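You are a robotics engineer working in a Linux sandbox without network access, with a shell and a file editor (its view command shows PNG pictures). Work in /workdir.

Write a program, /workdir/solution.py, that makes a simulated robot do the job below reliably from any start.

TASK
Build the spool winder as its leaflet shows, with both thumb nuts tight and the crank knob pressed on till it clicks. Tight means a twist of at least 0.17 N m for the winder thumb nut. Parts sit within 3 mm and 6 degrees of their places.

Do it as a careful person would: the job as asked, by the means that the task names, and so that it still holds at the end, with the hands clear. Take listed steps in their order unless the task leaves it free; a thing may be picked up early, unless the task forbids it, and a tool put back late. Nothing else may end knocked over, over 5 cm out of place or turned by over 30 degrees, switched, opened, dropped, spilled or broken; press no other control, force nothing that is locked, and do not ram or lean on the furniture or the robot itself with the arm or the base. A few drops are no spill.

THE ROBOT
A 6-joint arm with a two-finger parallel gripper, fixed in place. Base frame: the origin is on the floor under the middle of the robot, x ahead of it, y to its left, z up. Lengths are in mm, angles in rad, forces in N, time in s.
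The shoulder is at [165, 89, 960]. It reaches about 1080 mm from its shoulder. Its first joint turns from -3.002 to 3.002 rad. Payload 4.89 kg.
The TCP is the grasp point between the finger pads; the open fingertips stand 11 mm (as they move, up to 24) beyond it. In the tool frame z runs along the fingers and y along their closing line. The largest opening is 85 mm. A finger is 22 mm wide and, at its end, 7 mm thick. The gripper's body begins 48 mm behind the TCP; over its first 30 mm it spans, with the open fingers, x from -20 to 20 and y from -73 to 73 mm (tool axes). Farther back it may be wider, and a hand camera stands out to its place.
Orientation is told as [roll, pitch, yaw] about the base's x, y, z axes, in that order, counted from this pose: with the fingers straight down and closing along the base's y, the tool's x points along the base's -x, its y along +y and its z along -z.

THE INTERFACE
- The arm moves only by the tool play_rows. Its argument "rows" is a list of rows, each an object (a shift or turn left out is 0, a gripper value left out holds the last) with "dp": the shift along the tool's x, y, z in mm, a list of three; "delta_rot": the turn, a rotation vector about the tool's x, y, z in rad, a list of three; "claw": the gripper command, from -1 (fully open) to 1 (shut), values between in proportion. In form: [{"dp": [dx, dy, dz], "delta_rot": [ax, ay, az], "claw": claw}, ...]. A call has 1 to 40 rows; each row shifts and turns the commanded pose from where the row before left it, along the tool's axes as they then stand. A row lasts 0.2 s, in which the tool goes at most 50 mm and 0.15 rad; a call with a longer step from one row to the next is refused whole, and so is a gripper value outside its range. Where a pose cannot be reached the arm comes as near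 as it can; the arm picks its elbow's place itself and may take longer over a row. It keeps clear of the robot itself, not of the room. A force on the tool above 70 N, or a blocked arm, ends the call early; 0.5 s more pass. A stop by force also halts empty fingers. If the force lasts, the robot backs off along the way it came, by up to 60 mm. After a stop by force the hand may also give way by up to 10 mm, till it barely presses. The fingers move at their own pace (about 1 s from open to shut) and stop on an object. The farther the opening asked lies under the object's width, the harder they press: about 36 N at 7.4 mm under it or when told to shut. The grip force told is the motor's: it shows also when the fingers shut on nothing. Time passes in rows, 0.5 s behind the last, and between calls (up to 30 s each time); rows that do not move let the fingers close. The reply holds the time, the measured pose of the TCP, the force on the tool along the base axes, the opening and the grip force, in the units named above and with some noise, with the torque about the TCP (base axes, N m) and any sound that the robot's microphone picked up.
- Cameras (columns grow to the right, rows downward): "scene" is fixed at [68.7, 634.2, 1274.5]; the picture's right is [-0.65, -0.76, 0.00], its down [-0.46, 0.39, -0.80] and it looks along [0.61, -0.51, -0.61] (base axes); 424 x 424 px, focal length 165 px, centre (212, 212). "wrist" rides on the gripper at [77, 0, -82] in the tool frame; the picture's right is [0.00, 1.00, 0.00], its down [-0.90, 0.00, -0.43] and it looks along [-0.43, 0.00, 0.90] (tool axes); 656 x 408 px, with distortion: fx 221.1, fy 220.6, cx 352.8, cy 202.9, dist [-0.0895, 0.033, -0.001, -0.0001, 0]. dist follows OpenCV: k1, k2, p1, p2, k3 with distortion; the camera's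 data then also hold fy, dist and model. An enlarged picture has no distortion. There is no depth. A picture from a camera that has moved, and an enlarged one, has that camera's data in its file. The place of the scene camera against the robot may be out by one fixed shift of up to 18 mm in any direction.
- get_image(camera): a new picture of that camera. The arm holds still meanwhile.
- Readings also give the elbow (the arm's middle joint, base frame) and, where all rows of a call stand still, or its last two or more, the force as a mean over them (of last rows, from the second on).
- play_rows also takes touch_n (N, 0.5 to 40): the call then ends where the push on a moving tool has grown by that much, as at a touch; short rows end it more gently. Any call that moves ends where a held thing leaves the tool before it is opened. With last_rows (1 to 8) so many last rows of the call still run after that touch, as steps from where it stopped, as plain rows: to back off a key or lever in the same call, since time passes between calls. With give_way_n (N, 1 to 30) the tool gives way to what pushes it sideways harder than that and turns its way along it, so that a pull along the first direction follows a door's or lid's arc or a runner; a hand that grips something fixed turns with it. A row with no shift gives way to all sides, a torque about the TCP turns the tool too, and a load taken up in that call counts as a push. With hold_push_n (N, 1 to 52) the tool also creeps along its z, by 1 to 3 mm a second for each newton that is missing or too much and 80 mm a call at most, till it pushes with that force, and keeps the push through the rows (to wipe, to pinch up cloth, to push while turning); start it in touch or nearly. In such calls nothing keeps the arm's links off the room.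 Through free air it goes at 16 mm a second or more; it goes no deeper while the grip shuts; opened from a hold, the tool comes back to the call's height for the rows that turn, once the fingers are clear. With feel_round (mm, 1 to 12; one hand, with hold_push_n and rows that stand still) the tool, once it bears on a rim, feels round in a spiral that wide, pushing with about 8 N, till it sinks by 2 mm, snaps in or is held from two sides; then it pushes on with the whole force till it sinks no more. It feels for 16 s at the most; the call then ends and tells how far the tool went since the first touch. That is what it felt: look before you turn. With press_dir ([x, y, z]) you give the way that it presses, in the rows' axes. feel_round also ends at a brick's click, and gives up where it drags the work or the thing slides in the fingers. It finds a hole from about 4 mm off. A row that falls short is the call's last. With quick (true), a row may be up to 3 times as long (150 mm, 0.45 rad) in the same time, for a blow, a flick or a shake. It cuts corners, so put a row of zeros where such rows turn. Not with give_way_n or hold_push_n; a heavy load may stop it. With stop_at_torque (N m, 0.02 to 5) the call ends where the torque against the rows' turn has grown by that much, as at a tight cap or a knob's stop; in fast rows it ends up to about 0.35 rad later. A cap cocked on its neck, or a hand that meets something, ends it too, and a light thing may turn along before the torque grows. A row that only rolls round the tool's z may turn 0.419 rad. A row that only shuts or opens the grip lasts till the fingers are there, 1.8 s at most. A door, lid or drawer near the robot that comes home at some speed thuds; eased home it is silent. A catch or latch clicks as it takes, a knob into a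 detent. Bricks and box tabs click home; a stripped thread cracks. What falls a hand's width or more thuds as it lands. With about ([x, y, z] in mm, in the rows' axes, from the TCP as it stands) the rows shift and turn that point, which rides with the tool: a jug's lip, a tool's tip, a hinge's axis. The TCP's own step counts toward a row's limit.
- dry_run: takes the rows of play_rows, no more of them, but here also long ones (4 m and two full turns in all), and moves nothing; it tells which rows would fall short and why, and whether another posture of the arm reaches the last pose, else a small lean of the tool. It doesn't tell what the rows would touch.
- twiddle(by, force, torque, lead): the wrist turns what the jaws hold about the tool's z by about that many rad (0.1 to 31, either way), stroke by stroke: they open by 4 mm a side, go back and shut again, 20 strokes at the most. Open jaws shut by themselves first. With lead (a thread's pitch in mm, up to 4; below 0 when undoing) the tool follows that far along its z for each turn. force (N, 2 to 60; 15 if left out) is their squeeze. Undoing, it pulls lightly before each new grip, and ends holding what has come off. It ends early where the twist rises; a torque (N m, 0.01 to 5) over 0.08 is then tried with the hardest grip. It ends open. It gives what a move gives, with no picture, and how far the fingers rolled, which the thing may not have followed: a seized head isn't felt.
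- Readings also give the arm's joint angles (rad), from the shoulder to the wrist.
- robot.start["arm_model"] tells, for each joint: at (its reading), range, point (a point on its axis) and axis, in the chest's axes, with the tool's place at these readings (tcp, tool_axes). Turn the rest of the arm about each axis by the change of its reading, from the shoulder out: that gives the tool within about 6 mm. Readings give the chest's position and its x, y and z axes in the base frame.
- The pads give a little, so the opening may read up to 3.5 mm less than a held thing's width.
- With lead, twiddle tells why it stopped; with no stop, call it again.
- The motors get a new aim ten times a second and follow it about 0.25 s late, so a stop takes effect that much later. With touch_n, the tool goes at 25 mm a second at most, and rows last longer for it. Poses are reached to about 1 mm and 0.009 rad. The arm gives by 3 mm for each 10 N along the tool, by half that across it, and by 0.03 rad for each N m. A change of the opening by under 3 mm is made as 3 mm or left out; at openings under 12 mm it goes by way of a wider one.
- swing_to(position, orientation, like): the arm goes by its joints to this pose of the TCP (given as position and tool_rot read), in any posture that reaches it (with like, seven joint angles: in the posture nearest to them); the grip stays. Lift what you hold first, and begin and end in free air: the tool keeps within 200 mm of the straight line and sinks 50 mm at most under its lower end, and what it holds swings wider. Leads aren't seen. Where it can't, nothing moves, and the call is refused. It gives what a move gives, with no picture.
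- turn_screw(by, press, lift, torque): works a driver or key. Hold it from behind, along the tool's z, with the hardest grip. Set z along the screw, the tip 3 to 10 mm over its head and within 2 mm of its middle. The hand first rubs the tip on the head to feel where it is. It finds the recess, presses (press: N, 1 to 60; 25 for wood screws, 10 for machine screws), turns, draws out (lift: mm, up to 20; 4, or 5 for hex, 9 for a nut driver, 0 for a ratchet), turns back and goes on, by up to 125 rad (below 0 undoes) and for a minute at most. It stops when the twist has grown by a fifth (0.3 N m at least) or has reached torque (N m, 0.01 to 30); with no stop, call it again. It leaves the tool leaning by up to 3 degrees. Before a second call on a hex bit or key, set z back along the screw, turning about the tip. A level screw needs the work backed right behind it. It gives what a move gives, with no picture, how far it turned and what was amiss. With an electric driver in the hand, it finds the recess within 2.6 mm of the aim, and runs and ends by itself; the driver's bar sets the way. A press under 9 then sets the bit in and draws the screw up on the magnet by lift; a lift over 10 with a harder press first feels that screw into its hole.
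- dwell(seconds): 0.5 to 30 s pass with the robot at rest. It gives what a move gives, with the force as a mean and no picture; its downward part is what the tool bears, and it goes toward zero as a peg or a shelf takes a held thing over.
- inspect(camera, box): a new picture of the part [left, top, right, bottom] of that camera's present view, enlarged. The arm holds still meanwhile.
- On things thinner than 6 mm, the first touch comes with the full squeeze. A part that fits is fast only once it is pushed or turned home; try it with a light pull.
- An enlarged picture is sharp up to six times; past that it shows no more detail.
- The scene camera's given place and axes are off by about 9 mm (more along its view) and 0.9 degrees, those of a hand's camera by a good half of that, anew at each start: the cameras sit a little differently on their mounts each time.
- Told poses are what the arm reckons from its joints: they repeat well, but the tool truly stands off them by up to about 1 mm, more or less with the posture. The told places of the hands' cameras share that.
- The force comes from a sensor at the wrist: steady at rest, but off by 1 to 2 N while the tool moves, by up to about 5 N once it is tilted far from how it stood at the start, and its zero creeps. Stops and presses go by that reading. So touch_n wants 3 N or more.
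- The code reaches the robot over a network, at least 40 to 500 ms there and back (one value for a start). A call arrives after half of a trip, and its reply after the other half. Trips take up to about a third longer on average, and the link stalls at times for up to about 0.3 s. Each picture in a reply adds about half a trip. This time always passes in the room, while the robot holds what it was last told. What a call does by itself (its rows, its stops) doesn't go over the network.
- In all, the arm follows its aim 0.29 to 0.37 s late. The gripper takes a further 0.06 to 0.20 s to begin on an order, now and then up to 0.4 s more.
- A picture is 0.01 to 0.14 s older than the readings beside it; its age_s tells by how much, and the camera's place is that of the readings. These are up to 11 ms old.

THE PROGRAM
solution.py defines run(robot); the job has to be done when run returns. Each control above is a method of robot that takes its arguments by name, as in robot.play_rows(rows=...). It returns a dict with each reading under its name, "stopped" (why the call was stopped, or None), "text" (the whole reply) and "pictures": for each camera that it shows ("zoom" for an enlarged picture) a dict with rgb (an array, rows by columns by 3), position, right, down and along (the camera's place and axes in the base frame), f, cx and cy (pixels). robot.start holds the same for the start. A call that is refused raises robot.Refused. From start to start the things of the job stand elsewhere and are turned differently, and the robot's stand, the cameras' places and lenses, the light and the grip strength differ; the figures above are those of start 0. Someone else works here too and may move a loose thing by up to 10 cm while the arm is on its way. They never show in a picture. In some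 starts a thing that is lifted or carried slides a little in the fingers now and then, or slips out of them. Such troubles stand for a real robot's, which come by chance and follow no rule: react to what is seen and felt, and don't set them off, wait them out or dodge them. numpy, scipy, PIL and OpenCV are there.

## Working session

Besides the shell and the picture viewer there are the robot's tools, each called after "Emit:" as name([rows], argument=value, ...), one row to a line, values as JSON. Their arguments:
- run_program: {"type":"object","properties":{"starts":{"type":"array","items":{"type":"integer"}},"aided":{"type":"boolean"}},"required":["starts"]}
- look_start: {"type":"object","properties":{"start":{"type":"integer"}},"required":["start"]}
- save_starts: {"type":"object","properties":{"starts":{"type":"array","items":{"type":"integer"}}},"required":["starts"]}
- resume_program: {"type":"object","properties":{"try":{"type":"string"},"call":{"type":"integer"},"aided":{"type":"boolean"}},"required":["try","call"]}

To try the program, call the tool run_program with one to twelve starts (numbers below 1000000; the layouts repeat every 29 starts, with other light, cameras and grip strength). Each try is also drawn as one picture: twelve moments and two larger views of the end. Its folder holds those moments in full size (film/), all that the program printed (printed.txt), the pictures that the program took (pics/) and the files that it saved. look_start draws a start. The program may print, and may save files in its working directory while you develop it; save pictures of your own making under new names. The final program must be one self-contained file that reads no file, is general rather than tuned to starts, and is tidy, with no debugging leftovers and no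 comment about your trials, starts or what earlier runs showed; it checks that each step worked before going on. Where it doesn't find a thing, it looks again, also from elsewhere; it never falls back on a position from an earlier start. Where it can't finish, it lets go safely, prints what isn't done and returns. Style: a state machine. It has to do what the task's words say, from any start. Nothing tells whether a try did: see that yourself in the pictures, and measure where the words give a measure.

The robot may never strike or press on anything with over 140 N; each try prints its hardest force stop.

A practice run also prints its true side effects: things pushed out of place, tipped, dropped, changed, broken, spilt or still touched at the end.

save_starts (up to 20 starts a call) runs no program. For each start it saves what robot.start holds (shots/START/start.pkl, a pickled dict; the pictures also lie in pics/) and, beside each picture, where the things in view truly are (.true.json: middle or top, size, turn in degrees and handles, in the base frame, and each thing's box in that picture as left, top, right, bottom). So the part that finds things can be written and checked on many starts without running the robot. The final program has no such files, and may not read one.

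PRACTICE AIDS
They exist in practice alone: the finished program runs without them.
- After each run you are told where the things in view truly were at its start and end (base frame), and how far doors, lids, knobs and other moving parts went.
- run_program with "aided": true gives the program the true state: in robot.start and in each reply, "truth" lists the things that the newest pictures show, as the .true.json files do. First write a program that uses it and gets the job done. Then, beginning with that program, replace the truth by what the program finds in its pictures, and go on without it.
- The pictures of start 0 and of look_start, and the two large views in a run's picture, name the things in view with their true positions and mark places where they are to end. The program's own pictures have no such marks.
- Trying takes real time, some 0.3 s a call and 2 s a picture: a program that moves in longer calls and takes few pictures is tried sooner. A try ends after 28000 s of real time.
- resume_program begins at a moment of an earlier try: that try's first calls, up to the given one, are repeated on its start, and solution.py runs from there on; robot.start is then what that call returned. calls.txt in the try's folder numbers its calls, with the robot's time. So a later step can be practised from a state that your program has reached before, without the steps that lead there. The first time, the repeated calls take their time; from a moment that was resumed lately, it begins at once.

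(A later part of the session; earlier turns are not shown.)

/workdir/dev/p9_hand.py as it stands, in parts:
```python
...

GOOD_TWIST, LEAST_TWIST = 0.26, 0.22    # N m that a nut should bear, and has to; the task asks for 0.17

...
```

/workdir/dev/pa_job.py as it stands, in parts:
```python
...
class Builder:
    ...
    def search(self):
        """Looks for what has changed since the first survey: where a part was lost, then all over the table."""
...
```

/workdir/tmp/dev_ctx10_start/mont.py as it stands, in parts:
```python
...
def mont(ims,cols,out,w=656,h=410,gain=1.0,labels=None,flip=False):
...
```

Emit:
run_program(starts=[90,78,79,80,81,82,83,84,85,86], aided=false)

```text
start 90: the program ran to its end; ended at 1955 s after 835 calls; force stops 0; side effects: none; picture: runs/055_start90/film.png
truly, at the start (base frame, mm): gear spacer middle [640.0, 371.0, 755.0], turned -108.0 degrees; bridge pillar middle [699.0, -151.0, 766.0], turned -129.0 degrees; crank gear middle [380.0, 566.0, 779.0], turned 53.0 degrees; double gear middle [256.0, 498.0, 761.0], turned 110.0 degrees; idler gear middle [494.0, 459.0, 759.0], turned 0.0 degrees; spindle gear middle [308.0, 359.0, 773.0], turned 36.0 degrees; gear bridge middle [497.0, 155.0, 764.0], turned -45.0 degrees; winder crank middle [702.0, 317.0, 763.0], turned -168.0 degrees; spool hub middle [706.0, -46.0, 780.0], turned 32.0 degrees; guide post middle [925.0, 52.0, 810.0], turned -45.0 degrees; winder thumb nut middle [762.0, 277.0, 749.0], turned 131.0 degrees; winder thumb nut middle [420.0, 115.0, 751.0], turned -152.0 degrees; crank knob middle [652.0, -97.0, 759.0], turned 21.0 degrees; winder base middle [595.0, 252.0, 786.0], turned -45.0 degrees; winder kit board middle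 [566.0, 221.0, 751.0], turned -45.0 degrees
truly, at the end (base frame, mm): steel axle middle [572.0, 257.0, 780.0], turned -34.0 degrees; steel axle middle [613.0, 216.0, 780.0], turned -31.0 degrees; crank gear middle [532.0, 297.0, 795.0], turned 47.0 degrees; double gear middle [572.0, 257.0, 781.0], turned -6.0 degrees; idler gear middle [613.0, 217.0, 787.0], turned -59.0 degrees; spindle gear middle [643.0, 187.0, 801.0], turned -32.0 degrees; gear bridge middle [585.0, 243.0, 804.0], turned -45.0 degrees; winder crank middle [544.0, 286.0, 824.0], turned -43.0 degrees; spool hub middle [643.0, 187.0, 841.0], turned 58.0 degrees; guide post middle [622.0, 289.0, 812.0], turned 25.0 degrees; guide roller middle [622.0, 289.0, 860.0], turned 0.0 degrees; winder thumb nut middle [489.0, 340.0, 816.0], turned 167.0 degrees; crank knob middle [559.0, 272.0, 836.0], turned 105.0 degrees; winder base middle [595.0, 252.0, 786.0], turned -45.0 degrees; winder kit board middle [566.0, 221.0, 751.0], turned -45.0 degrees; towel middle [753.0, 430.0, 767.0], its own corners [[711.0, 388.0, 741.0], [804.0, 382.0, 759.0], [724.0, 370.0, 790.0], [671.0, 522.0, 741.0]], 22% lying open
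Setback in PICK: the spacer is no longer where it was measured
Looking for a missing spacer.
A thumb nut bears a twist of 0.26 N m.
A thumb nut bears a twist of 0.28 N m.
The spool winder is built.

start 78: the program ran to its end; ended at 1728 s after 757 calls; force stops 0; side effects: none; picture: runs/055_start78/film.png
truly, at the start (base frame, mm): steel axle middle [877.0, 100.0, 776.0], turned -45.0 degrees; steel axle middle [907.0, 71.0, 776.0], turned -45.0 degrees; steel axle middle [936.0, 41.0, 776.0], turned -45.0 degrees; steel axle middle [966.0, 11.0, 776.0], turned -45.0 degrees; gear spacer middle [544.0, 33.0, 755.0], turned 155.0 degrees; bridge pillar middle [1007.0, 131.0, 757.0], turned -94.0 degrees; bridge pillar middle [709.0, -176.0, 757.0], turned 166.0 degrees; crank gear middle [440.0, 479.0, 779.0], turned 1.0 degrees; double gear middle [305.0, 412.0, 760.0], turned -95.0 degrees; idler gear middle [521.0, 377.0, 759.0], turned 123.0 degrees; spindle gear middle [356.0, 235.0, 773.0], turned -23.0 degrees; gear bridge middle [568.0, 84.0, 764.0], turned -45.0 degrees; winder crank middle [761.0, -50.0, 763.0], turned -90.0 degrees; spool hub middle [813.0, -147.0, 780.0], turned -45.0 degrees; guide post middle [996.0, -18.0, 810.0], turned -45.0 degrees; winder thumb nut middle [846.0, 85.0, 756.0], turned 48.0 degrees
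truly, at the end (base frame, mm): steel axle middle [643.0, 186.0, 780.0], turned -46.0 degrees; steel axle middle [683.0, 145.0, 780.0], turned -46.0 degrees; gear spacer middle [684.0, 145.0, 771.0], turned 89.0 degrees; bridge pillar middle [752.0, 77.0, 782.0], turned -109.0 degrees; crank gear middle [603.0, 227.0, 795.0], turned -47.0 degrees; double gear middle [644.0, 186.0, 781.0], turned 142.0 degrees; idler gear middle [683.0, 145.0, 787.0], turned 66.0 degrees; spindle gear middle [714.0, 115.0, 801.0], turned -74.0 degrees; gear bridge middle [657.0, 173.0, 804.0], turned -45.0 degrees; winder crank middle [614.0, 215.0, 824.0], turned -46.0 degrees; spool hub middle [714.0, 115.0, 841.0], turned -72.0 degrees; guide post middle [693.0, 218.0, 812.0], turned -30.0 degrees; guide roller middle [693.0, 218.0, 860.0], turned -151.0 degrees; winder thumb nut middle [752.0, 76.0, 816.0], turned -12.0 degrees; winder thumb nut middle [560.0, 269.0, 816.0], turned -142.0 degrees; crank knob middle [628.0, 200.0, 836.0], turned -115.0 degrees
A thumb nut bears a twist of 0.28 N m.
A thumb nut bears a twist of 0.33 N m.
The spool winder is built.

start 79: the program ran to its end; ended at 1721 s after 772 calls; force stops 0; side effects: none; picture: runs/055_start79/film.png
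truly, at the start (base frame, mm): steel axle middle [966.0, 82.0, 776.0], turned -45.0 degrees; gear spacer middle [750.0, 337.0, 755.0], turned -140.0 degrees; gear spacer middle [798.0, -108.0, 755.0], turned -148.0 degrees; bridge pillar middle [1025.0, 100.0, 749.0], turned 130.0 degrees; bridge pillar middle [851.0, -56.0, 766.0], turned 87.0 degrees; crank gear middle [430.0, 566.0, 779.0], turned 36.0 degrees; double gear middle [325.0, 499.0, 760.0], turned -58.0 degrees; idler gear middle [548.0, 501.0, 759.0], turned 150.0 degrees; spindle gear middle [327.0, 344.0, 773.0], turned -166.0 degrees; gear bridge middle [568.0, 155.0, 764.0], turned -45.0 degrees; winder crank middle [713.0, 48.0, 763.0], turned 45.0 degrees; spool hub middle [962.0, 261.0, 771.0], turned 119.0 degrees; guide post middle [996.0, 52.0, 810.0], turned -45.0 degrees; guide roller middle [904.0, -35.0, 757.0], turned -45.0 degrees; winder thumb nut middle [720.0, -58.0, 756.0], turned 144.0 degrees; winder thumb nut middle [945.0, -12.0, 756.0], turned -149.0 degrees
truly, at the end (base frame, mm): steel axle middle [642.0, 257.0, 780.0], turned -34.0 degrees; steel axle middle [682.0, 216.0, 780.0], turned -51.0 degrees; bridge pillar middle [751.0, 147.0, 782.0], turned -12.0 degrees; crank gear middle [602.0, 298.0, 795.0], turned 46.0 degrees; double gear middle [643.0, 257.0, 781.0], turned -149.0 degrees; idler gear middle [682.0, 216.0, 787.0], turned 76.0 degrees; spindle gear middle [713.0, 187.0, 801.0], turned -164.0 degrees; gear bridge middle [656.0, 244.0, 804.0], turned -45.0 degrees; winder crank middle [614.0, 286.0, 824.0], turned -44.0 degrees; spool hub middle [713.0, 187.0, 841.0], turned -164.0 degrees; guide post middle [692.0, 289.0, 812.0], turned 27.0 degrees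; guide roller middle [692.0, 289.0, 860.0], turned -18.0 degrees; winder thumb nut middle [560.0, 340.0, 816.0], turned 139.0 degrees; winder thumb nut middle [751.0, 147.0, 816.0], turned -84.0 degrees; crank knob middle [628.0, 272.0, 836.0], turned -150.0 degrees; winder base middle [665.0, 252.0, 786.0], turned -45.0 degrees
A thumb nut bears a twist of 0.35 N m.
A thumb nut bears a twist of 0.27 N m.
The spool winder is built.

start 80: the program ran to its end; ended at 1711 s after 761 calls; force stops 0; side effects: none; picture: runs/055_start80/film.png
truly, at the start (base frame, mm): steel axle middle [599.0, 641.0, 776.0], turned 0.0 degrees; steel axle middle [641.0, 641.0, 776.0], turned 0.0 degrees; steel axle middle [683.0, 641.0, 776.0], turned 0.0 degrees; steel axle middle [725.0, 641.0, 776.0], turned 0.0 degrees; gear spacer middle [624.0, 367.0, 755.0], turned 90.0 degrees; gear spacer middle [693.0, 758.0, 746.0], turned -178.0 degrees; bridge pillar middle [657.0, 608.0, 766.0], turned 48.0 degrees; bridge pillar middle [683.0, 349.0, 766.0], turned 173.0 degrees; crank gear middle [5.0, 622.0, 779.0], turned 138.0 degrees; double gear middle [-16.0, 493.0, 762.0], turned -113.0 degrees; idler gear middle [188.0, 639.0, 759.0], turned -96.0 degrees; spindle gear middle [192.0, 436.0, 773.0], turned 79.0 degrees; gear bridge middle [392.0, 411.0, 764.0], turned 0.0 degrees; winder crank middle [620.0, 421.0, 763.0], turned 0.0 degrees; spool hub middle [749.0, 426.0, 780.0], turned -7.0 degrees; guide post middle [767.0, 641.0, 810.0], turned 0.0 degrees
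truly, at the end (base frame, mm): steel axle middle [373.0, 536.0, 780.0], turned 0.0 degrees; steel axle middle [430.0, 536.0, 780.0], turned 14.0 degrees; gear spacer middle [430.0, 536.0, 771.0], turned 105.0 degrees; bridge pillar middle [256.0, 536.0, 782.0], turned 64.0 degrees; bridge pillar middle [527.0, 535.0, 782.0], turned -157.0 degrees; crank gear middle [316.0, 536.0, 795.0], turned 89.0 degrees; double gear middle [373.0, 536.0, 781.0], turned 109.0 degrees; idler gear middle [430.0, 536.0, 787.0], turned -133.0 degrees; spindle gear middle [474.0, 535.0, 801.0], turned 25.0 degrees; gear bridge middle [392.0, 535.0, 804.0], turned 0.0 degrees; winder crank middle [332.0, 535.0, 824.0], turned -1.0 degrees; spool hub middle [474.0, 536.0, 841.0], turned 23.0 degrees; guide post middle [386.0, 594.0, 812.0], turned 15.0 degrees; guide roller middle [386.0, 594.0, 860.0], turned -118.0 degrees; winder thumb nut middle [256.0, 536.0, 816.0], turned 59.0 degrees; winder thumb nut middle [528.0, 535.0, 816.0], turned 65.0 degrees
A thumb nut bears a twist of 0.29 N m.
A thumb nut bears a twist of 0.27 N m.
The spool winder is built.

start 81: the program ran to its end; ended at 1948 s after 895 calls; force stops 0; side effects: none; picture: runs/055_start81/film.png
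truly, at the start (base frame, mm): steel axle middle [841.0, -99.0, 776.0], turned -90.0 degrees; steel axle middle [841.0, -141.0, 776.0], turned -90.0 degrees; steel axle middle [841.0, -183.0, 776.0], turned -90.0 degrees; steel axle middle [841.0, -225.0, 776.0], turned -90.0 degrees; gear spacer middle [850.0, 137.0, 755.0], turned -104.0 degrees; gear spacer middle [983.0, -15.0, 746.0], turned 57.0 degrees; bridge pillar middle [657.0, -175.0, 766.0], turned 179.0 degrees; bridge pillar middle [704.0, -217.0, 766.0], turned 48.0 degrees; crank gear middle [788.0, 489.0, 779.0], turned -116.0 degrees; double gear middle [676.0, 441.0, 765.0], turned -90.0 degrees; idler gear middle [697.0, 342.0, 759.0], turned 160.0 degrees; spindle gear middle [572.0, 425.0, 773.0], turned -4.0 degrees; gear bridge middle [611.0, 108.0, 764.0], turned -90.0 degrees; winder crank middle [601.0, -140.0, 763.0], turned -65.0 degrees; spool hub middle [548.0, -250.0, 780.0], turned -26.0 degrees; guide post middle [841.0, -267.0, 810.0], turned -90.0 degrees
truly, at the end (base frame, mm): steel axle middle [736.0, 69.0, 780.0], turned -57.0 degrees; crank gear middle [737.0, 184.0, 795.0], turned -178.0 degrees; double gear middle [737.0, 127.0, 781.0], turned -110.0 degrees; idler gear middle [737.0, 69.0, 787.0], turned 75.0 degrees; spindle gear middle [736.0, 27.0, 801.0], turned -77.0 degrees; gear bridge middle [736.0, 107.0, 804.0], turned -90.0 degrees; winder crank middle [738.0, 168.0, 824.0], turned -88.0 degrees; spool hub middle [737.0, 27.0, 841.0], turned 15.0 degrees; guide post middle [795.0, 114.0, 812.0], turned -60.0 degrees; guide roller middle [794.0, 114.0, 860.0], turned 84.0 degrees; winder thumb nut middle [737.0, 244.0, 816.0], turned 175.0 degrees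; crank knob middle [739.0, 147.0, 836.0], turned 34.0 degrees; winder base middle [749.0, 107.0, 786.0], turned -90.0 degrees; winder kit board middle [707.0, 106.0, 751.0], turned -90.0 degrees; towel middle [987.0, 122.0, 767.0], its own corners [[927.0, 122.0, 741.0], [988.0, 52.0, 759.0], [924.0, 100.0, 790.0], [993.0, 245.0, 741.0]], 22% lying open
A thumb nut bears a twist of 0.24 N m.
A thumb nut bears a twist of 0.24 N m.
The spool winder is built.

start 82: the program ran to its end; ended at 1631 s after 734 calls; force stops 0; side effects: none; picture: runs/055_start82/film.png
truly, at the start (base frame, mm): steel axle middle [454.0, -665.0, 776.0], turned -135.0 degrees; steel axle middle [424.0, -694.0, 776.0], turned -135.0 degrees; steel axle middle [394.0, -724.0, 776.0], turned -135.0 degrees; steel axle middle [365.0, -754.0, 776.0], turned -135.0 degrees; gear spacer middle [609.0, -511.0, 755.0], turned -112.0 degrees; gear spacer middle [225.0, -504.0, 755.0], turned -20.0 degrees; bridge pillar middle [486.0, -798.0, 757.0], turned 34.0 degrees; bridge pillar middle [183.0, -658.0, 766.0], turned 112.0 degrees; crank gear middle [850.0, -249.0, 779.0], turned -114.0 degrees; double gear middle [736.0, -185.0, 765.0], turned 49.0 degrees; idler gear middle [733.0, -336.0, 759.0], turned -135.0 degrees; spindle gear middle [556.0, -186.0, 773.0], turned -164.0 degrees; gear bridge middle [438.0, -356.0, 764.0], turned -135.0 degrees; winder crank middle [352.0, -599.0, 763.0], turned 154.0 degrees; spool hub middle [250.0, -605.0, 780.0], turned -44.0 degrees; guide post middle [335.0, -784.0, 810.0], turned -135.0 degrees
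truly, at the end (base frame, mm): steel axle middle [499.0, -471.0, 780.0], turned -120.0 degrees; crank gear middle [580.0, -391.0, 795.0], turned -137.0 degrees; double gear middle [540.0, -431.0, 781.0], turned 21.0 degrees; idler gear middle [499.0, -472.0, 787.0], turned 135.0 degrees; spindle gear middle [469.0, -502.0, 801.0], turned 137.0 degrees; gear bridge middle [526.0, -445.0, 804.0], turned -135.0 degrees; winder crank middle [568.0, -402.0, 824.0], turned -136.0 degrees; spool hub middle [469.0, -502.0, 841.0], turned -45.0 degrees; guide post middle [572.0, -481.0, 812.0], turned -120.0 degrees; guide roller middle [571.0, -480.0, 860.0], turned 144.0 degrees; winder thumb nut middle [622.0, -348.0, 816.0], turned -163.0 degrees; winder thumb nut middle [430.0, -540.0, 816.0], turned 33.0 degrees; crank knob middle [554.0, -416.0, 836.0], turned 11.0 degrees; winder base middle [535.0, -454.0, 786.0], turned -135.0 degrees; winder kit board middle [503.0, -425.0, 751.0], turned -135.0 degrees; towel middle [713.0, -612.0, 767.0], its own corners [[671.0, -569.0, 741.0], [665.0, -663.0, 759.0], [653.0, -583.0, 790.0], [805.0, -530.0, 741.0]], 22% lying open
A thumb nut bears a twist of 0.29 N m.
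A thumb nut bears a twist of 0.31 N m.
The spool winder is built.

start 83: the program ran to its end; ended at 1878 s after 832 calls; force stops 0; side effects: none; picture: runs/055_start83/film.png
truly, at the start (base frame, mm): gear spacer middle [615.0, -24.0, 755.0], turned 50.0 degrees; gear spacer middle [684.0, -131.0, 755.0], turned 48.0 degrees; bridge pillar middle [871.0, 299.0, 757.0], turned 155.0 degrees; bridge pillar middle [766.0, 47.0, 766.0], turned -15.0 degrees; crank gear middle [358.0, 595.0, 777.0], turned -118.0 degrees; double gear middle [284.0, 478.0, 765.0], turned -66.0 degrees; idler gear middle [308.0, 276.0, 759.0], turned 125.0 degrees; spindle gear middle [241.0, 383.0, 773.0], turned 13.0 degrees; gear bridge middle [497.0, 155.0, 764.0], turned -45.0 degrees; winder crank middle [690.0, -12.0, 763.0], turned 141.0 degrees; spool hub middle [742.0, -76.0, 780.0], turned -45.0 degrees; guide post middle [925.0, 52.0, 810.0], turned -45.0 degrees; guide roller middle [634.0, -71.0, 757.0], turned 164.0 degrees; winder thumb nut middle [767.0, 243.0, 756.0], turned -21.0 degrees; winder thumb nut middle [708.0, -181.0, 752.0], turned 134.0 degrees; crank knob middle [943.0, 131.0, 750.0], turned -55.0 degrees
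truly, at the end (base frame, mm): steel axle middle [572.0, 257.0, 780.0], turned -48.0 degrees; steel axle middle [613.0, 216.0, 780.0], turned -24.0 degrees; gear spacer middle [643.0, 186.0, 771.0], turned 61.0 degrees; bridge pillar middle [681.0, 146.0, 782.0], turned -15.0 degrees; crank gear middle [532.0, 297.0, 795.0], turned -137.0 degrees; double gear middle [572.0, 257.0, 781.0], turned -87.0 degrees; idler gear middle [613.0, 216.0, 787.0], turned 81.0 degrees; spindle gear middle [643.0, 186.0, 801.0], turned -21.0 degrees; gear bridge middle [586.0, 243.0, 804.0], turned -45.0 degrees; winder crank middle [543.0, 286.0, 824.0], turned -47.0 degrees; spool hub middle [643.0, 186.0, 841.0], turned -20.0 degrees; guide post middle [623.0, 288.0, 812.0], turned -30.0 degrees; guide roller middle [623.0, 289.0, 860.0], turned -166.0 degrees; winder thumb nut middle [490.0, 340.0, 816.0], turned -33.0 degrees; crank knob middle [557.0, 271.0, 836.0], turned 101.0 degrees; winder base middle [595.0, 252.0, 786.0], turned -45.0 degrees
Setback in PICK: the crank gear is no longer where it was measured
Looking for a missing crank gear.
Looking for a missing crank gear.
Setback in FIT: the fingers read 8 mm: they do not hold the double gear
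A thumb nut bears a twist of 0.30 N m.
A thumb nut bears a twist of 0.29 N m.
The spool winder is built.

start 84: the program ran to its end; ended at 1944 s after 870 calls; force stops 0; side effects: none; picture: runs/055_start84/film.png
truly, at the start (base frame, mm): steel axle middle [649.0, 641.0, 776.0], turned 0.0 degrees; steel axle middle [691.0, 641.0, 776.0], turned 0.0 degrees; steel axle middle [733.0, 641.0, 776.0], turned 0.0 degrees; steel axle middle [775.0, 641.0, 776.0], turned 0.0 degrees; gear spacer middle [399.0, 702.0, 746.0], turned -168.0 degrees; bridge pillar middle [752.0, 599.0, 766.0], turned -78.0 degrees; crank gear middle [129.0, 621.0, 779.0], turned 71.0 degrees; double gear middle [135.0, 459.0, 765.0], turned -89.0 degrees; idler gear middle [219.0, 606.0, 759.0], turned 0.0 degrees; spindle gear middle [242.0, 433.0, 773.0], turned -110.0 degrees; gear bridge middle [442.0, 411.0, 764.0], turned 0.0 degrees; winder crank middle [699.0, 462.0, 763.0], turned 151.0 degrees; spool hub middle [795.0, 340.0, 780.0], turned -68.0 degrees; guide post middle [817.0, 641.0, 810.0], turned 0.0 degrees; guide roller middle [765.0, 750.0, 748.0], turned 119.0 degrees; winder thumb nut middle [638.0, 459.0, 756.0], turned 89.0 degrees
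truly, at the end (base frame, mm): steel axle middle [424.0, 536.0, 780.0], turned 12.0 degrees; steel axle middle [481.0, 536.0, 780.0], turned 23.0 degrees; bridge pillar middle [579.0, 536.0, 782.0], turned 172.0 degrees; crank gear middle [366.0, 536.0, 795.0], turned 90.0 degrees; double gear middle [424.0, 537.0, 781.0], turned -102.0 degrees; idler gear middle [481.0, 537.0, 787.0], turned -28.0 degrees; spindle gear middle [524.0, 537.0, 801.0], turned -128.0 degrees; gear bridge middle [443.0, 536.0, 804.0], turned 0.0 degrees; winder crank middle [383.0, 537.0, 824.0], turned 1.0 degrees; spool hub middle [524.0, 537.0, 841.0], turned -38.0 degrees; guide post middle [437.0, 594.0, 812.0], turned 15.0 degrees; guide roller middle [437.0, 595.0, 860.0], turned -150.0 degrees; winder thumb nut middle [307.0, 536.0, 816.0], turned 70.0 degrees; winder thumb nut middle [579.0, 537.0, 816.0], turned -77.0 degrees; crank knob middle [403.0, 537.0, 836.0], turned 104.0 degrees; winder base middle [444.0, 549.0, 786.0], turned 0.0 degrees
A thumb nut bears a twist of 0.25 N m.
A thumb nut bears a twist of 0.26 N m.
The spool winder is built.

start 85: the program ran to its end; ended at 1792 s after 774 calls; force stops 0; side effects: none; picture: runs/055_start85/film.png
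truly, at the start (base frame, mm): steel axle middle [771.0, 65.0, 776.0], turned -45.0 degrees; gear spacer middle [706.0, 144.0, 755.0], turned 175.0 degrees; gear spacer middle [626.0, -249.0, 749.0], turned -46.0 degrees; bridge pillar middle [781.0, -71.0, 766.0], turned 162.0 degrees; bridge pillar middle [614.0, -188.0, 766.0], turned 153.0 degrees; crank gear middle [302.0, 501.0, 774.0], turned 75.0 degrees; double gear middle [217.0, 382.0, 762.0], turned -163.0 degrees; idler gear middle [276.0, 204.0, 759.0], turned -43.0 degrees; spindle gear middle [348.0, 228.0, 773.0], turned 54.0 degrees; gear bridge middle [462.0, 49.0, 764.0], turned -45.0 degrees; winder crank middle [768.0, 152.0, 754.0], turned -64.0 degrees; spool hub middle [715.0, -129.0, 780.0], turned 12.0 degrees; guide post middle [890.0, -54.0, 810.0], turned -45.0 degrees; guide roller middle [994.0, 27.0, 748.0], turned 125.0 degrees; winder thumb nut middle [713.0, 43.0, 756.0], turned 141.0 degrees
truly, at the end (base frame, mm): steel axle middle [536.0, 150.0, 780.0], turned -32.0 degrees; steel axle middle [577.0, 110.0, 780.0], turned -30.0 degrees; gear spacer middle [577.0, 110.0, 771.0], turned 175.0 degrees; bridge pillar middle [645.0, 41.0, 782.0], turned 168.0 degrees; crank gear middle [496.0, 192.0, 795.0], turned -44.0 degrees; double gear middle [536.0, 150.0, 781.0], turned 66.0 degrees; idler gear middle [577.0, 110.0, 787.0], turned -104.0 degrees; spindle gear middle [607.0, 79.0, 801.0], turned 14.0 degrees; gear bridge middle [550.0, 137.0, 804.0], turned -45.0 degrees; winder crank middle [508.0, 180.0, 824.0], turned -44.0 degrees; spool hub middle [607.0, 79.0, 841.0], turned 11.0 degrees; guide post middle [587.0, 182.0, 812.0], turned -30.0 degrees; guide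 roller middle [587.0, 183.0, 860.0], turned 124.0 degrees; winder thumb nut middle [454.0, 233.0, 816.0], turned 157.0 degrees; winder thumb nut middle [646.0, 41.0, 816.0], turned 37.0 degrees; crank knob middle [523.0, 166.0, 836.0], turned 81.0 degrees
Setback in PICK: the idler gear is no longer where it was measured
Looking for a missing idler gear.
A thumb nut bears a twist of 0.31 N m.
A thumb nut bears a twist of 0.28 N m.
The spool winder is built.

start 86: the program ran to its end; ended at 2180 s after 844 calls; force stops 0; side effects: none; picture: runs/055_start86/film.png
truly, at the start (base frame, mm): steel axle middle [599.0, 591.0, 776.0], turned 0.0 degrees; steel axle middle [641.0, 591.0, 776.0], turned 0.0 degrees; steel axle middle [683.0, 591.0, 776.0], turned 0.0 degrees; steel axle middle [725.0, 591.0, 776.0], turned 0.0 degrees; gear spacer middle [340.0, 598.0, 755.0], turned 109.0 degrees; gear spacer middle [589.0, 311.0, 755.0], turned -139.0 degrees; bridge pillar middle [787.0, 635.0, 757.0], turned 83.0 degrees; bridge pillar middle [690.0, 645.0, 749.0], turned -3.0 degrees; crank gear middle [17.0, 575.0, 779.0], turned 86.0 degrees; double gear middle [131.0, 450.0, 765.0], turned -169.0 degrees; idler gear middle [175.0, 586.0, 759.0], turned 13.0 degrees; spindle gear middle [53.0, 328.0, 773.0], turned -24.0 degrees; gear bridge middle [392.0, 361.0, 764.0], turned 0.0 degrees; winder crank middle [634.0, 380.0, 763.0], turned -127.0 degrees; spool hub middle [711.0, 292.0, 780.0], turned 101.0 degrees; guide post middle [767.0, 591.0, 810.0], turned 0.0 degrees
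truly, at the end (base frame, mm): steel axle middle [374.0, 486.0, 780.0], turned 1.0 degrees; steel axle middle [431.0, 486.0, 780.0], turned 11.0 degrees; bridge pillar middle [528.0, 486.0, 782.0], turned -153.0 degrees; crank gear middle [317.0, 486.0, 795.0], turned 90.0 degrees; double gear middle [374.0, 486.0, 781.0], turned 166.0 degrees; idler gear middle [431.0, 487.0, 787.0], turned -27.0 degrees; spindle gear middle [474.0, 487.0, 801.0], turned -53.0 degrees; gear bridge middle [392.0, 486.0, 804.0], turned 0.0 degrees; winder crank middle [333.0, 487.0, 824.0], turned 1.0 degrees; spool hub middle [474.0, 487.0, 841.0], turned 127.0 degrees; guide post middle [387.0, 544.0, 812.0], turned 0.0 degrees; guide roller middle [386.0, 543.0, 860.0], turned -164.0 degrees; winder thumb nut middle [257.0, 486.0, 816.0], turned -2.0 degrees; winder thumb nut middle [529.0, 486.0, 816.0], turned -55.0 degrees; crank knob middle [354.0, 487.0, 836.0], turned 123.0 degrees; winder base middle [394.0, 499.0, 786.0], turned 0.0 degrees
Setback in FIT: the arm stopped on its way: stopped in row 4: the held thing left the tool; the commanded pose is now the measured one
Looking for a missing bridge.
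Setback in FIT: the arm stopped on its way: stopped in row 10: the held thing left the tool; the commanded pose is now the measured one
Looking for a missing thumb nut.
A thumb nut bears a twist of 0.26 N m.
A thumb nut bears a twist of 0.27 N m.
The spool winder is built.
```

```bash
cd /workdir && cat > dev/ends.py <<'EOF'
# usage: ends.py RUN -> tmp/m.png: per start the scene's end (cropped), the last hub picture and the last knob picture
import sys,re; sys.path.insert(0,'/workdir/dev')
from mont import *
from PIL import Image
ims=[];lab=[]
for r in sorted(glob.glob('/workdir/runs/%s_*'%sys.argv[1]),key=lambda s:int(s.split('start')[-1])):
    k=r.split('start')[-1]
    fs=sorted(glob.glob(r+'/pics/*zoom.png'),key=lambda f:int(re.findall(r'/(\d+)_',f)[-1]))
    sc=[]
    for f in fs[-70:]:
        im=np.array(Image.open(f).convert('RGB')).astype(int)
        red=((im[...,0]>1.9*im[...,1])&(im[...,0]>70)&(im[...,2]>0.8*im[...,1])).mean(); teal=((im[...,1]>1.8*im[...,0])&(im[...,2]>0.8*im[...,1])&(im[...,1]>60)).mean()
        h,w=im.shape[:2]; white=((im.min(2)>105)&(np.ptp(im,axis=2)<28))[h//4:-h//4,w//3:-w//3].mean()
        sc.append(min(red*40,teal*12,1)*(white>0.85))
    ims+=[np.array(Image.open(r+'/film.png').convert('RGB').crop((780,600,1140,840))),np.array(Image.open(fs[-70:][int(np.argmax(sc))]).convert('RGB'))]; lab+=[k,k]
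mont(ims,4,'/workdir/tmp/m.png',w=360,h=232,labels=lab)
EOF
python3 dev/ends.py 055
```

```text
(no output)
```

View /workdir/tmp/m.png

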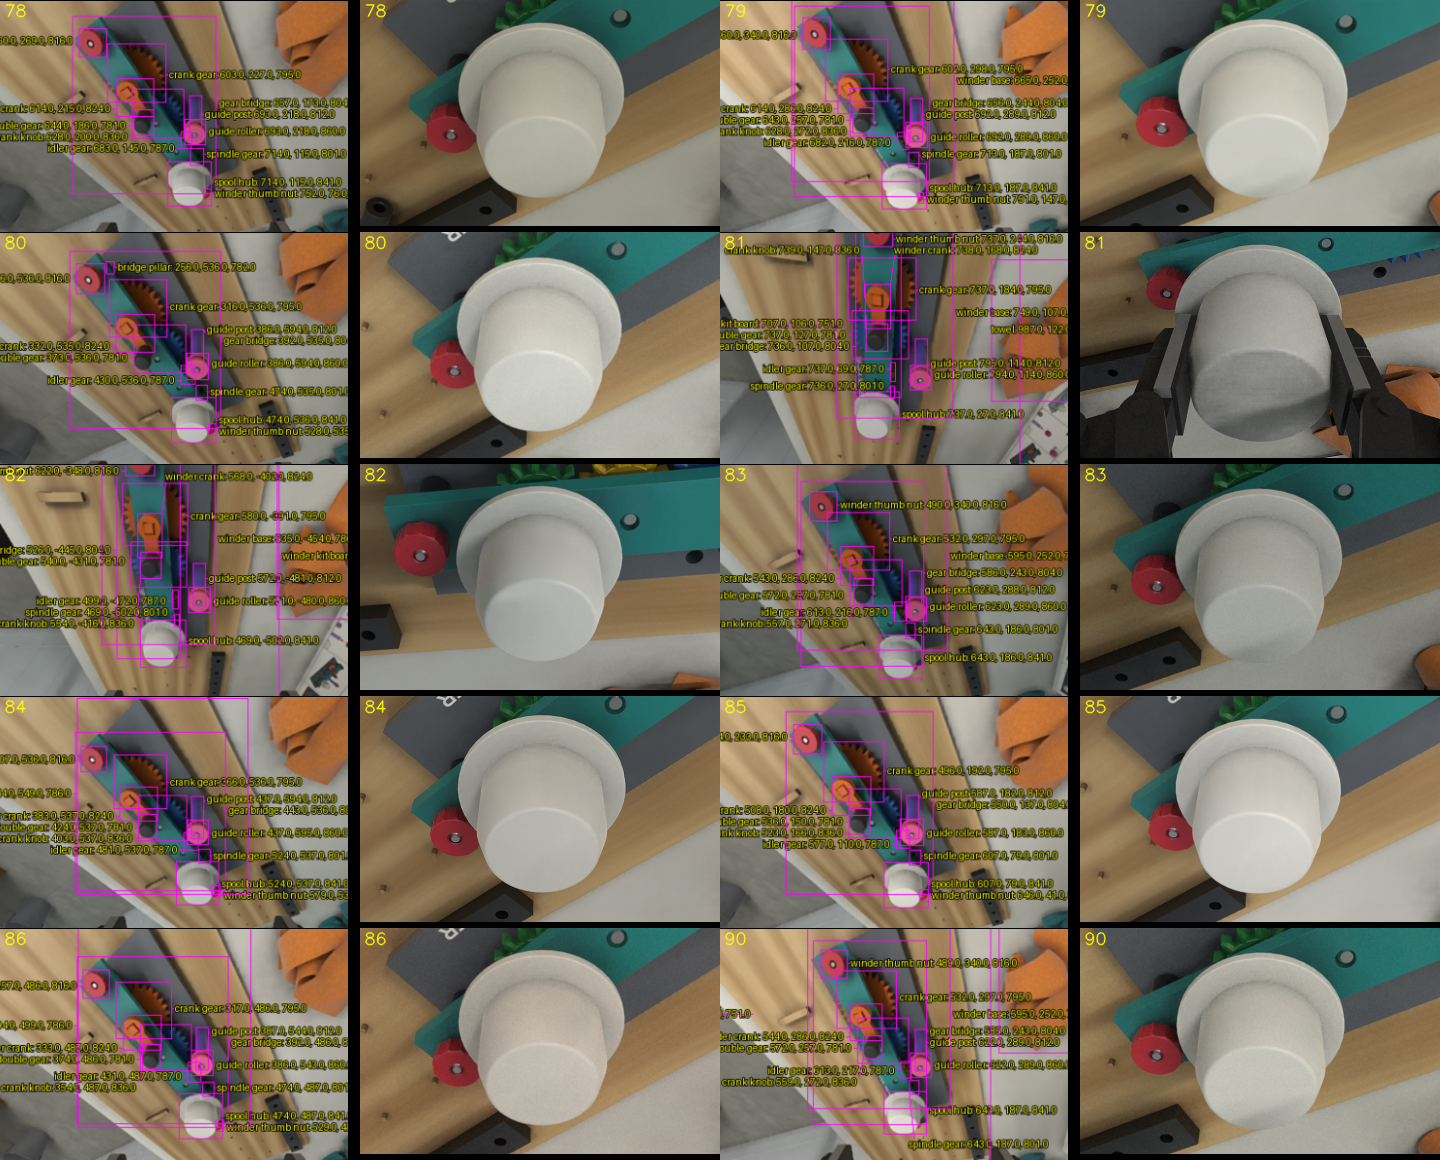

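```bash
cd /workdir && python3 - <<'EOF'
import glob,re,numpy as np
rows=[]
for f in sorted(glob.glob('runs/*/log.txt')):
    for l in open(f):
        if l.startswith('twists'):
            t=np.array(eval(re.search(r'\[.*\]',l).group(0)))
            rows.append((f.split('/')[1],t,float(l.split()[-1])))
print(len(rows), 'strokes; full ones:', sum(len(t)==18 for _,t,_ in rows))
for r,t,rest in [x for x in rows if len(x[1])==18][:14]: print(r,'rest %.2f'%rest,'plateau mean %.3f sd %.3f'%(t[6:].mean(),t[6:].std()),'first',t[:7])
print([ (r,list(t)) for r,t,_ in rows if len(t)<18][-3:])
EOF
```

```text
Traceback (most recent call last):
  File "<stdin>", line 6, in <module>
  File "<string>", line 1
    [0.   0.14 0.12 0.24 0.25 0.19 0.27 0.3 ]
     ^^^^^^^^^
SyntaxError: invalid syntax. Perhaps you forgot a comma?
```

```bash
cd /workdir && python3 - <<'EOF'
import glob,re,numpy as np
rows=[]
for f in sorted(glob.glob('runs/*/log.txt')):
    for l in open(f):
        m=re.search(r'\[(.*)\]',l)
        if l.startswith('twists') and m:
            t=np.array([float(x) for x in re.split(r'[ ,]+',m.group(1).strip())])
            rows.append((f.split('/')[1],t,float(l.split()[-1]) if 'rest' in l else np.nan))
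print(len(rows), 'strokes; long ones:', sum(len(t)>=14 for _,t,_ in rows))
for r,t,rest in [x for x in rows if len(x[1])>=14][-16:]: print(r,'rest %.2f'%rest,'plateau mean %.3f sd %.3f'%(t[6:].mean(),t[6:].std()),'first',t[:7])
for r,t,_ in [x for x in rows if len(x[1])<14][-4:]: print(r,t)
EOF
```

```text
138 strokes; long ones: 55
028_start34 rest 0.02 plateau mean 0.151 sd 0.036 first [0.21 0.22 0.2  0.23 0.17 0.16 0.1 ]
028_start34 rest 0.03 plateau mean 0.137 sd 0.033 first [0.16 0.18 0.21 0.23 0.2  0.16 0.15]
028_start34 rest 0.02 plateau mean 0.142 sd 0.029 first [0.22 0.22 0.2  0.15 0.15 0.15 0.1 ]
028_start34 rest 0.01 plateau mean 0.150 sd 0.035 first [0.18 0.22 0.2  0.19 0.2  0.16 0.14]
028_start34 rest 0.01 plateau mean 0.155 sd 0.031 first [0.12 0.16 0.19 0.22 0.22 0.2  0.17]
028_start34 rest 0.00 plateau mean 0.182 sd 0.036 first [0.14 0.07 0.18 0.2  0.22 0.21 0.23]
033_start40 rest 0.02 plateau mean 0.220 sd 0.049 first [0.22 0.19 0.15 0.14 0.17 0.21 0.2 ]
033_start41 rest 0.02 plateau mean 0.193 sd 0.041 first [0.15 0.21 0.18 0.13 0.13 0.17 0.22]
033_start41 rest 0.01 plateau mean 0.198 sd 0.045 first [0.22 0.23 0.19 0.17 0.14 0.15 0.18]
039_start25 rest -0.02 plateau mean 0.198 sd 0.035 first [0.19 0.16 0.12 0.15 0.2  0.2  0.19]
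039_start25 rest 0.00 plateau mean 0.190 sd 0.041 first [0.14 0.14 0.16 0.12 0.12 0.16 0.18]
039_start25 rest -0.01 plateau mean 0.198 sd 0.040 first [0.19 0.22 0.2  0.13 0.13 0.11 0.14]
039_start25 rest -0.01 plateau mean 0.161 sd 0.030 first [0.24 0.26 0.24 0.17 0.18 0.14 0.15]
039_start25 rest -0.01 plateau mean 0.170 sd 0.026 first [0.16 0.22 0.18 0.24 0.22 0.17 0.17]
039_start25 rest 0.00 plateau mean 0.150 sd 0.040 first [0.14 0.2  0.21 0.21 0.22 0.19 0.17]
039_start25 rest 0.01 plateau mean 0.147 sd 0.042 first [0.16 0.07 0.18 0.23 0.24 0.2  0.18]
039_start28 [0.21 0.3  0.3 ]
039_start28 [0.18 0.29 0.37]
039_start36 [0.22 0.25 0.24 0.24 0.23 0.32 0.33]
039_start36 [0.25 0.28 0.19 0.22 0.18 0.32]
```

```bash
cd /workdir && sed -i 's/^GOOD_TWIST, LEAST_TWIST = 0.26, 0.22 /GOOD_TWIST, LEAST_TWIST = 0.26, 0.20 /' dev/p9_hand.py && python3 dev/final.py && cp solution.py tmp/final_056.py && diff tmp/final_055.py solution.py; grep -nE '(#|""").*\b(trial|tries|run [0-9]|earlier|start [0-9]|debug|TODO|layout)' solution.py; grep -nE "open\(|import (os|sys|pickle|json|time)|truth|sleep" solution.py; python3 -m pyflakes solution.py 2>&1 | head
```

```text
2611 lines; 0 over 120
1914c1914
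< GOOD_TWIST, LEAST_TWIST = 0.26, 0.22    # N m that a nut should bear, and has to; the task asks for 0.17
---
> GOOD_TWIST, LEAST_TWIST = 0.26, 0.20    # N m that a nut should bear, and has to; the task asks for 0.17
1326:        """The mask of the pixels near which the picture differs from the earlier one, known parts aside."""
1414:        """What fitted as well in the earlier pictures, or does so when shifted aside, is no part."""
python3.13: No module named pyflakes
```

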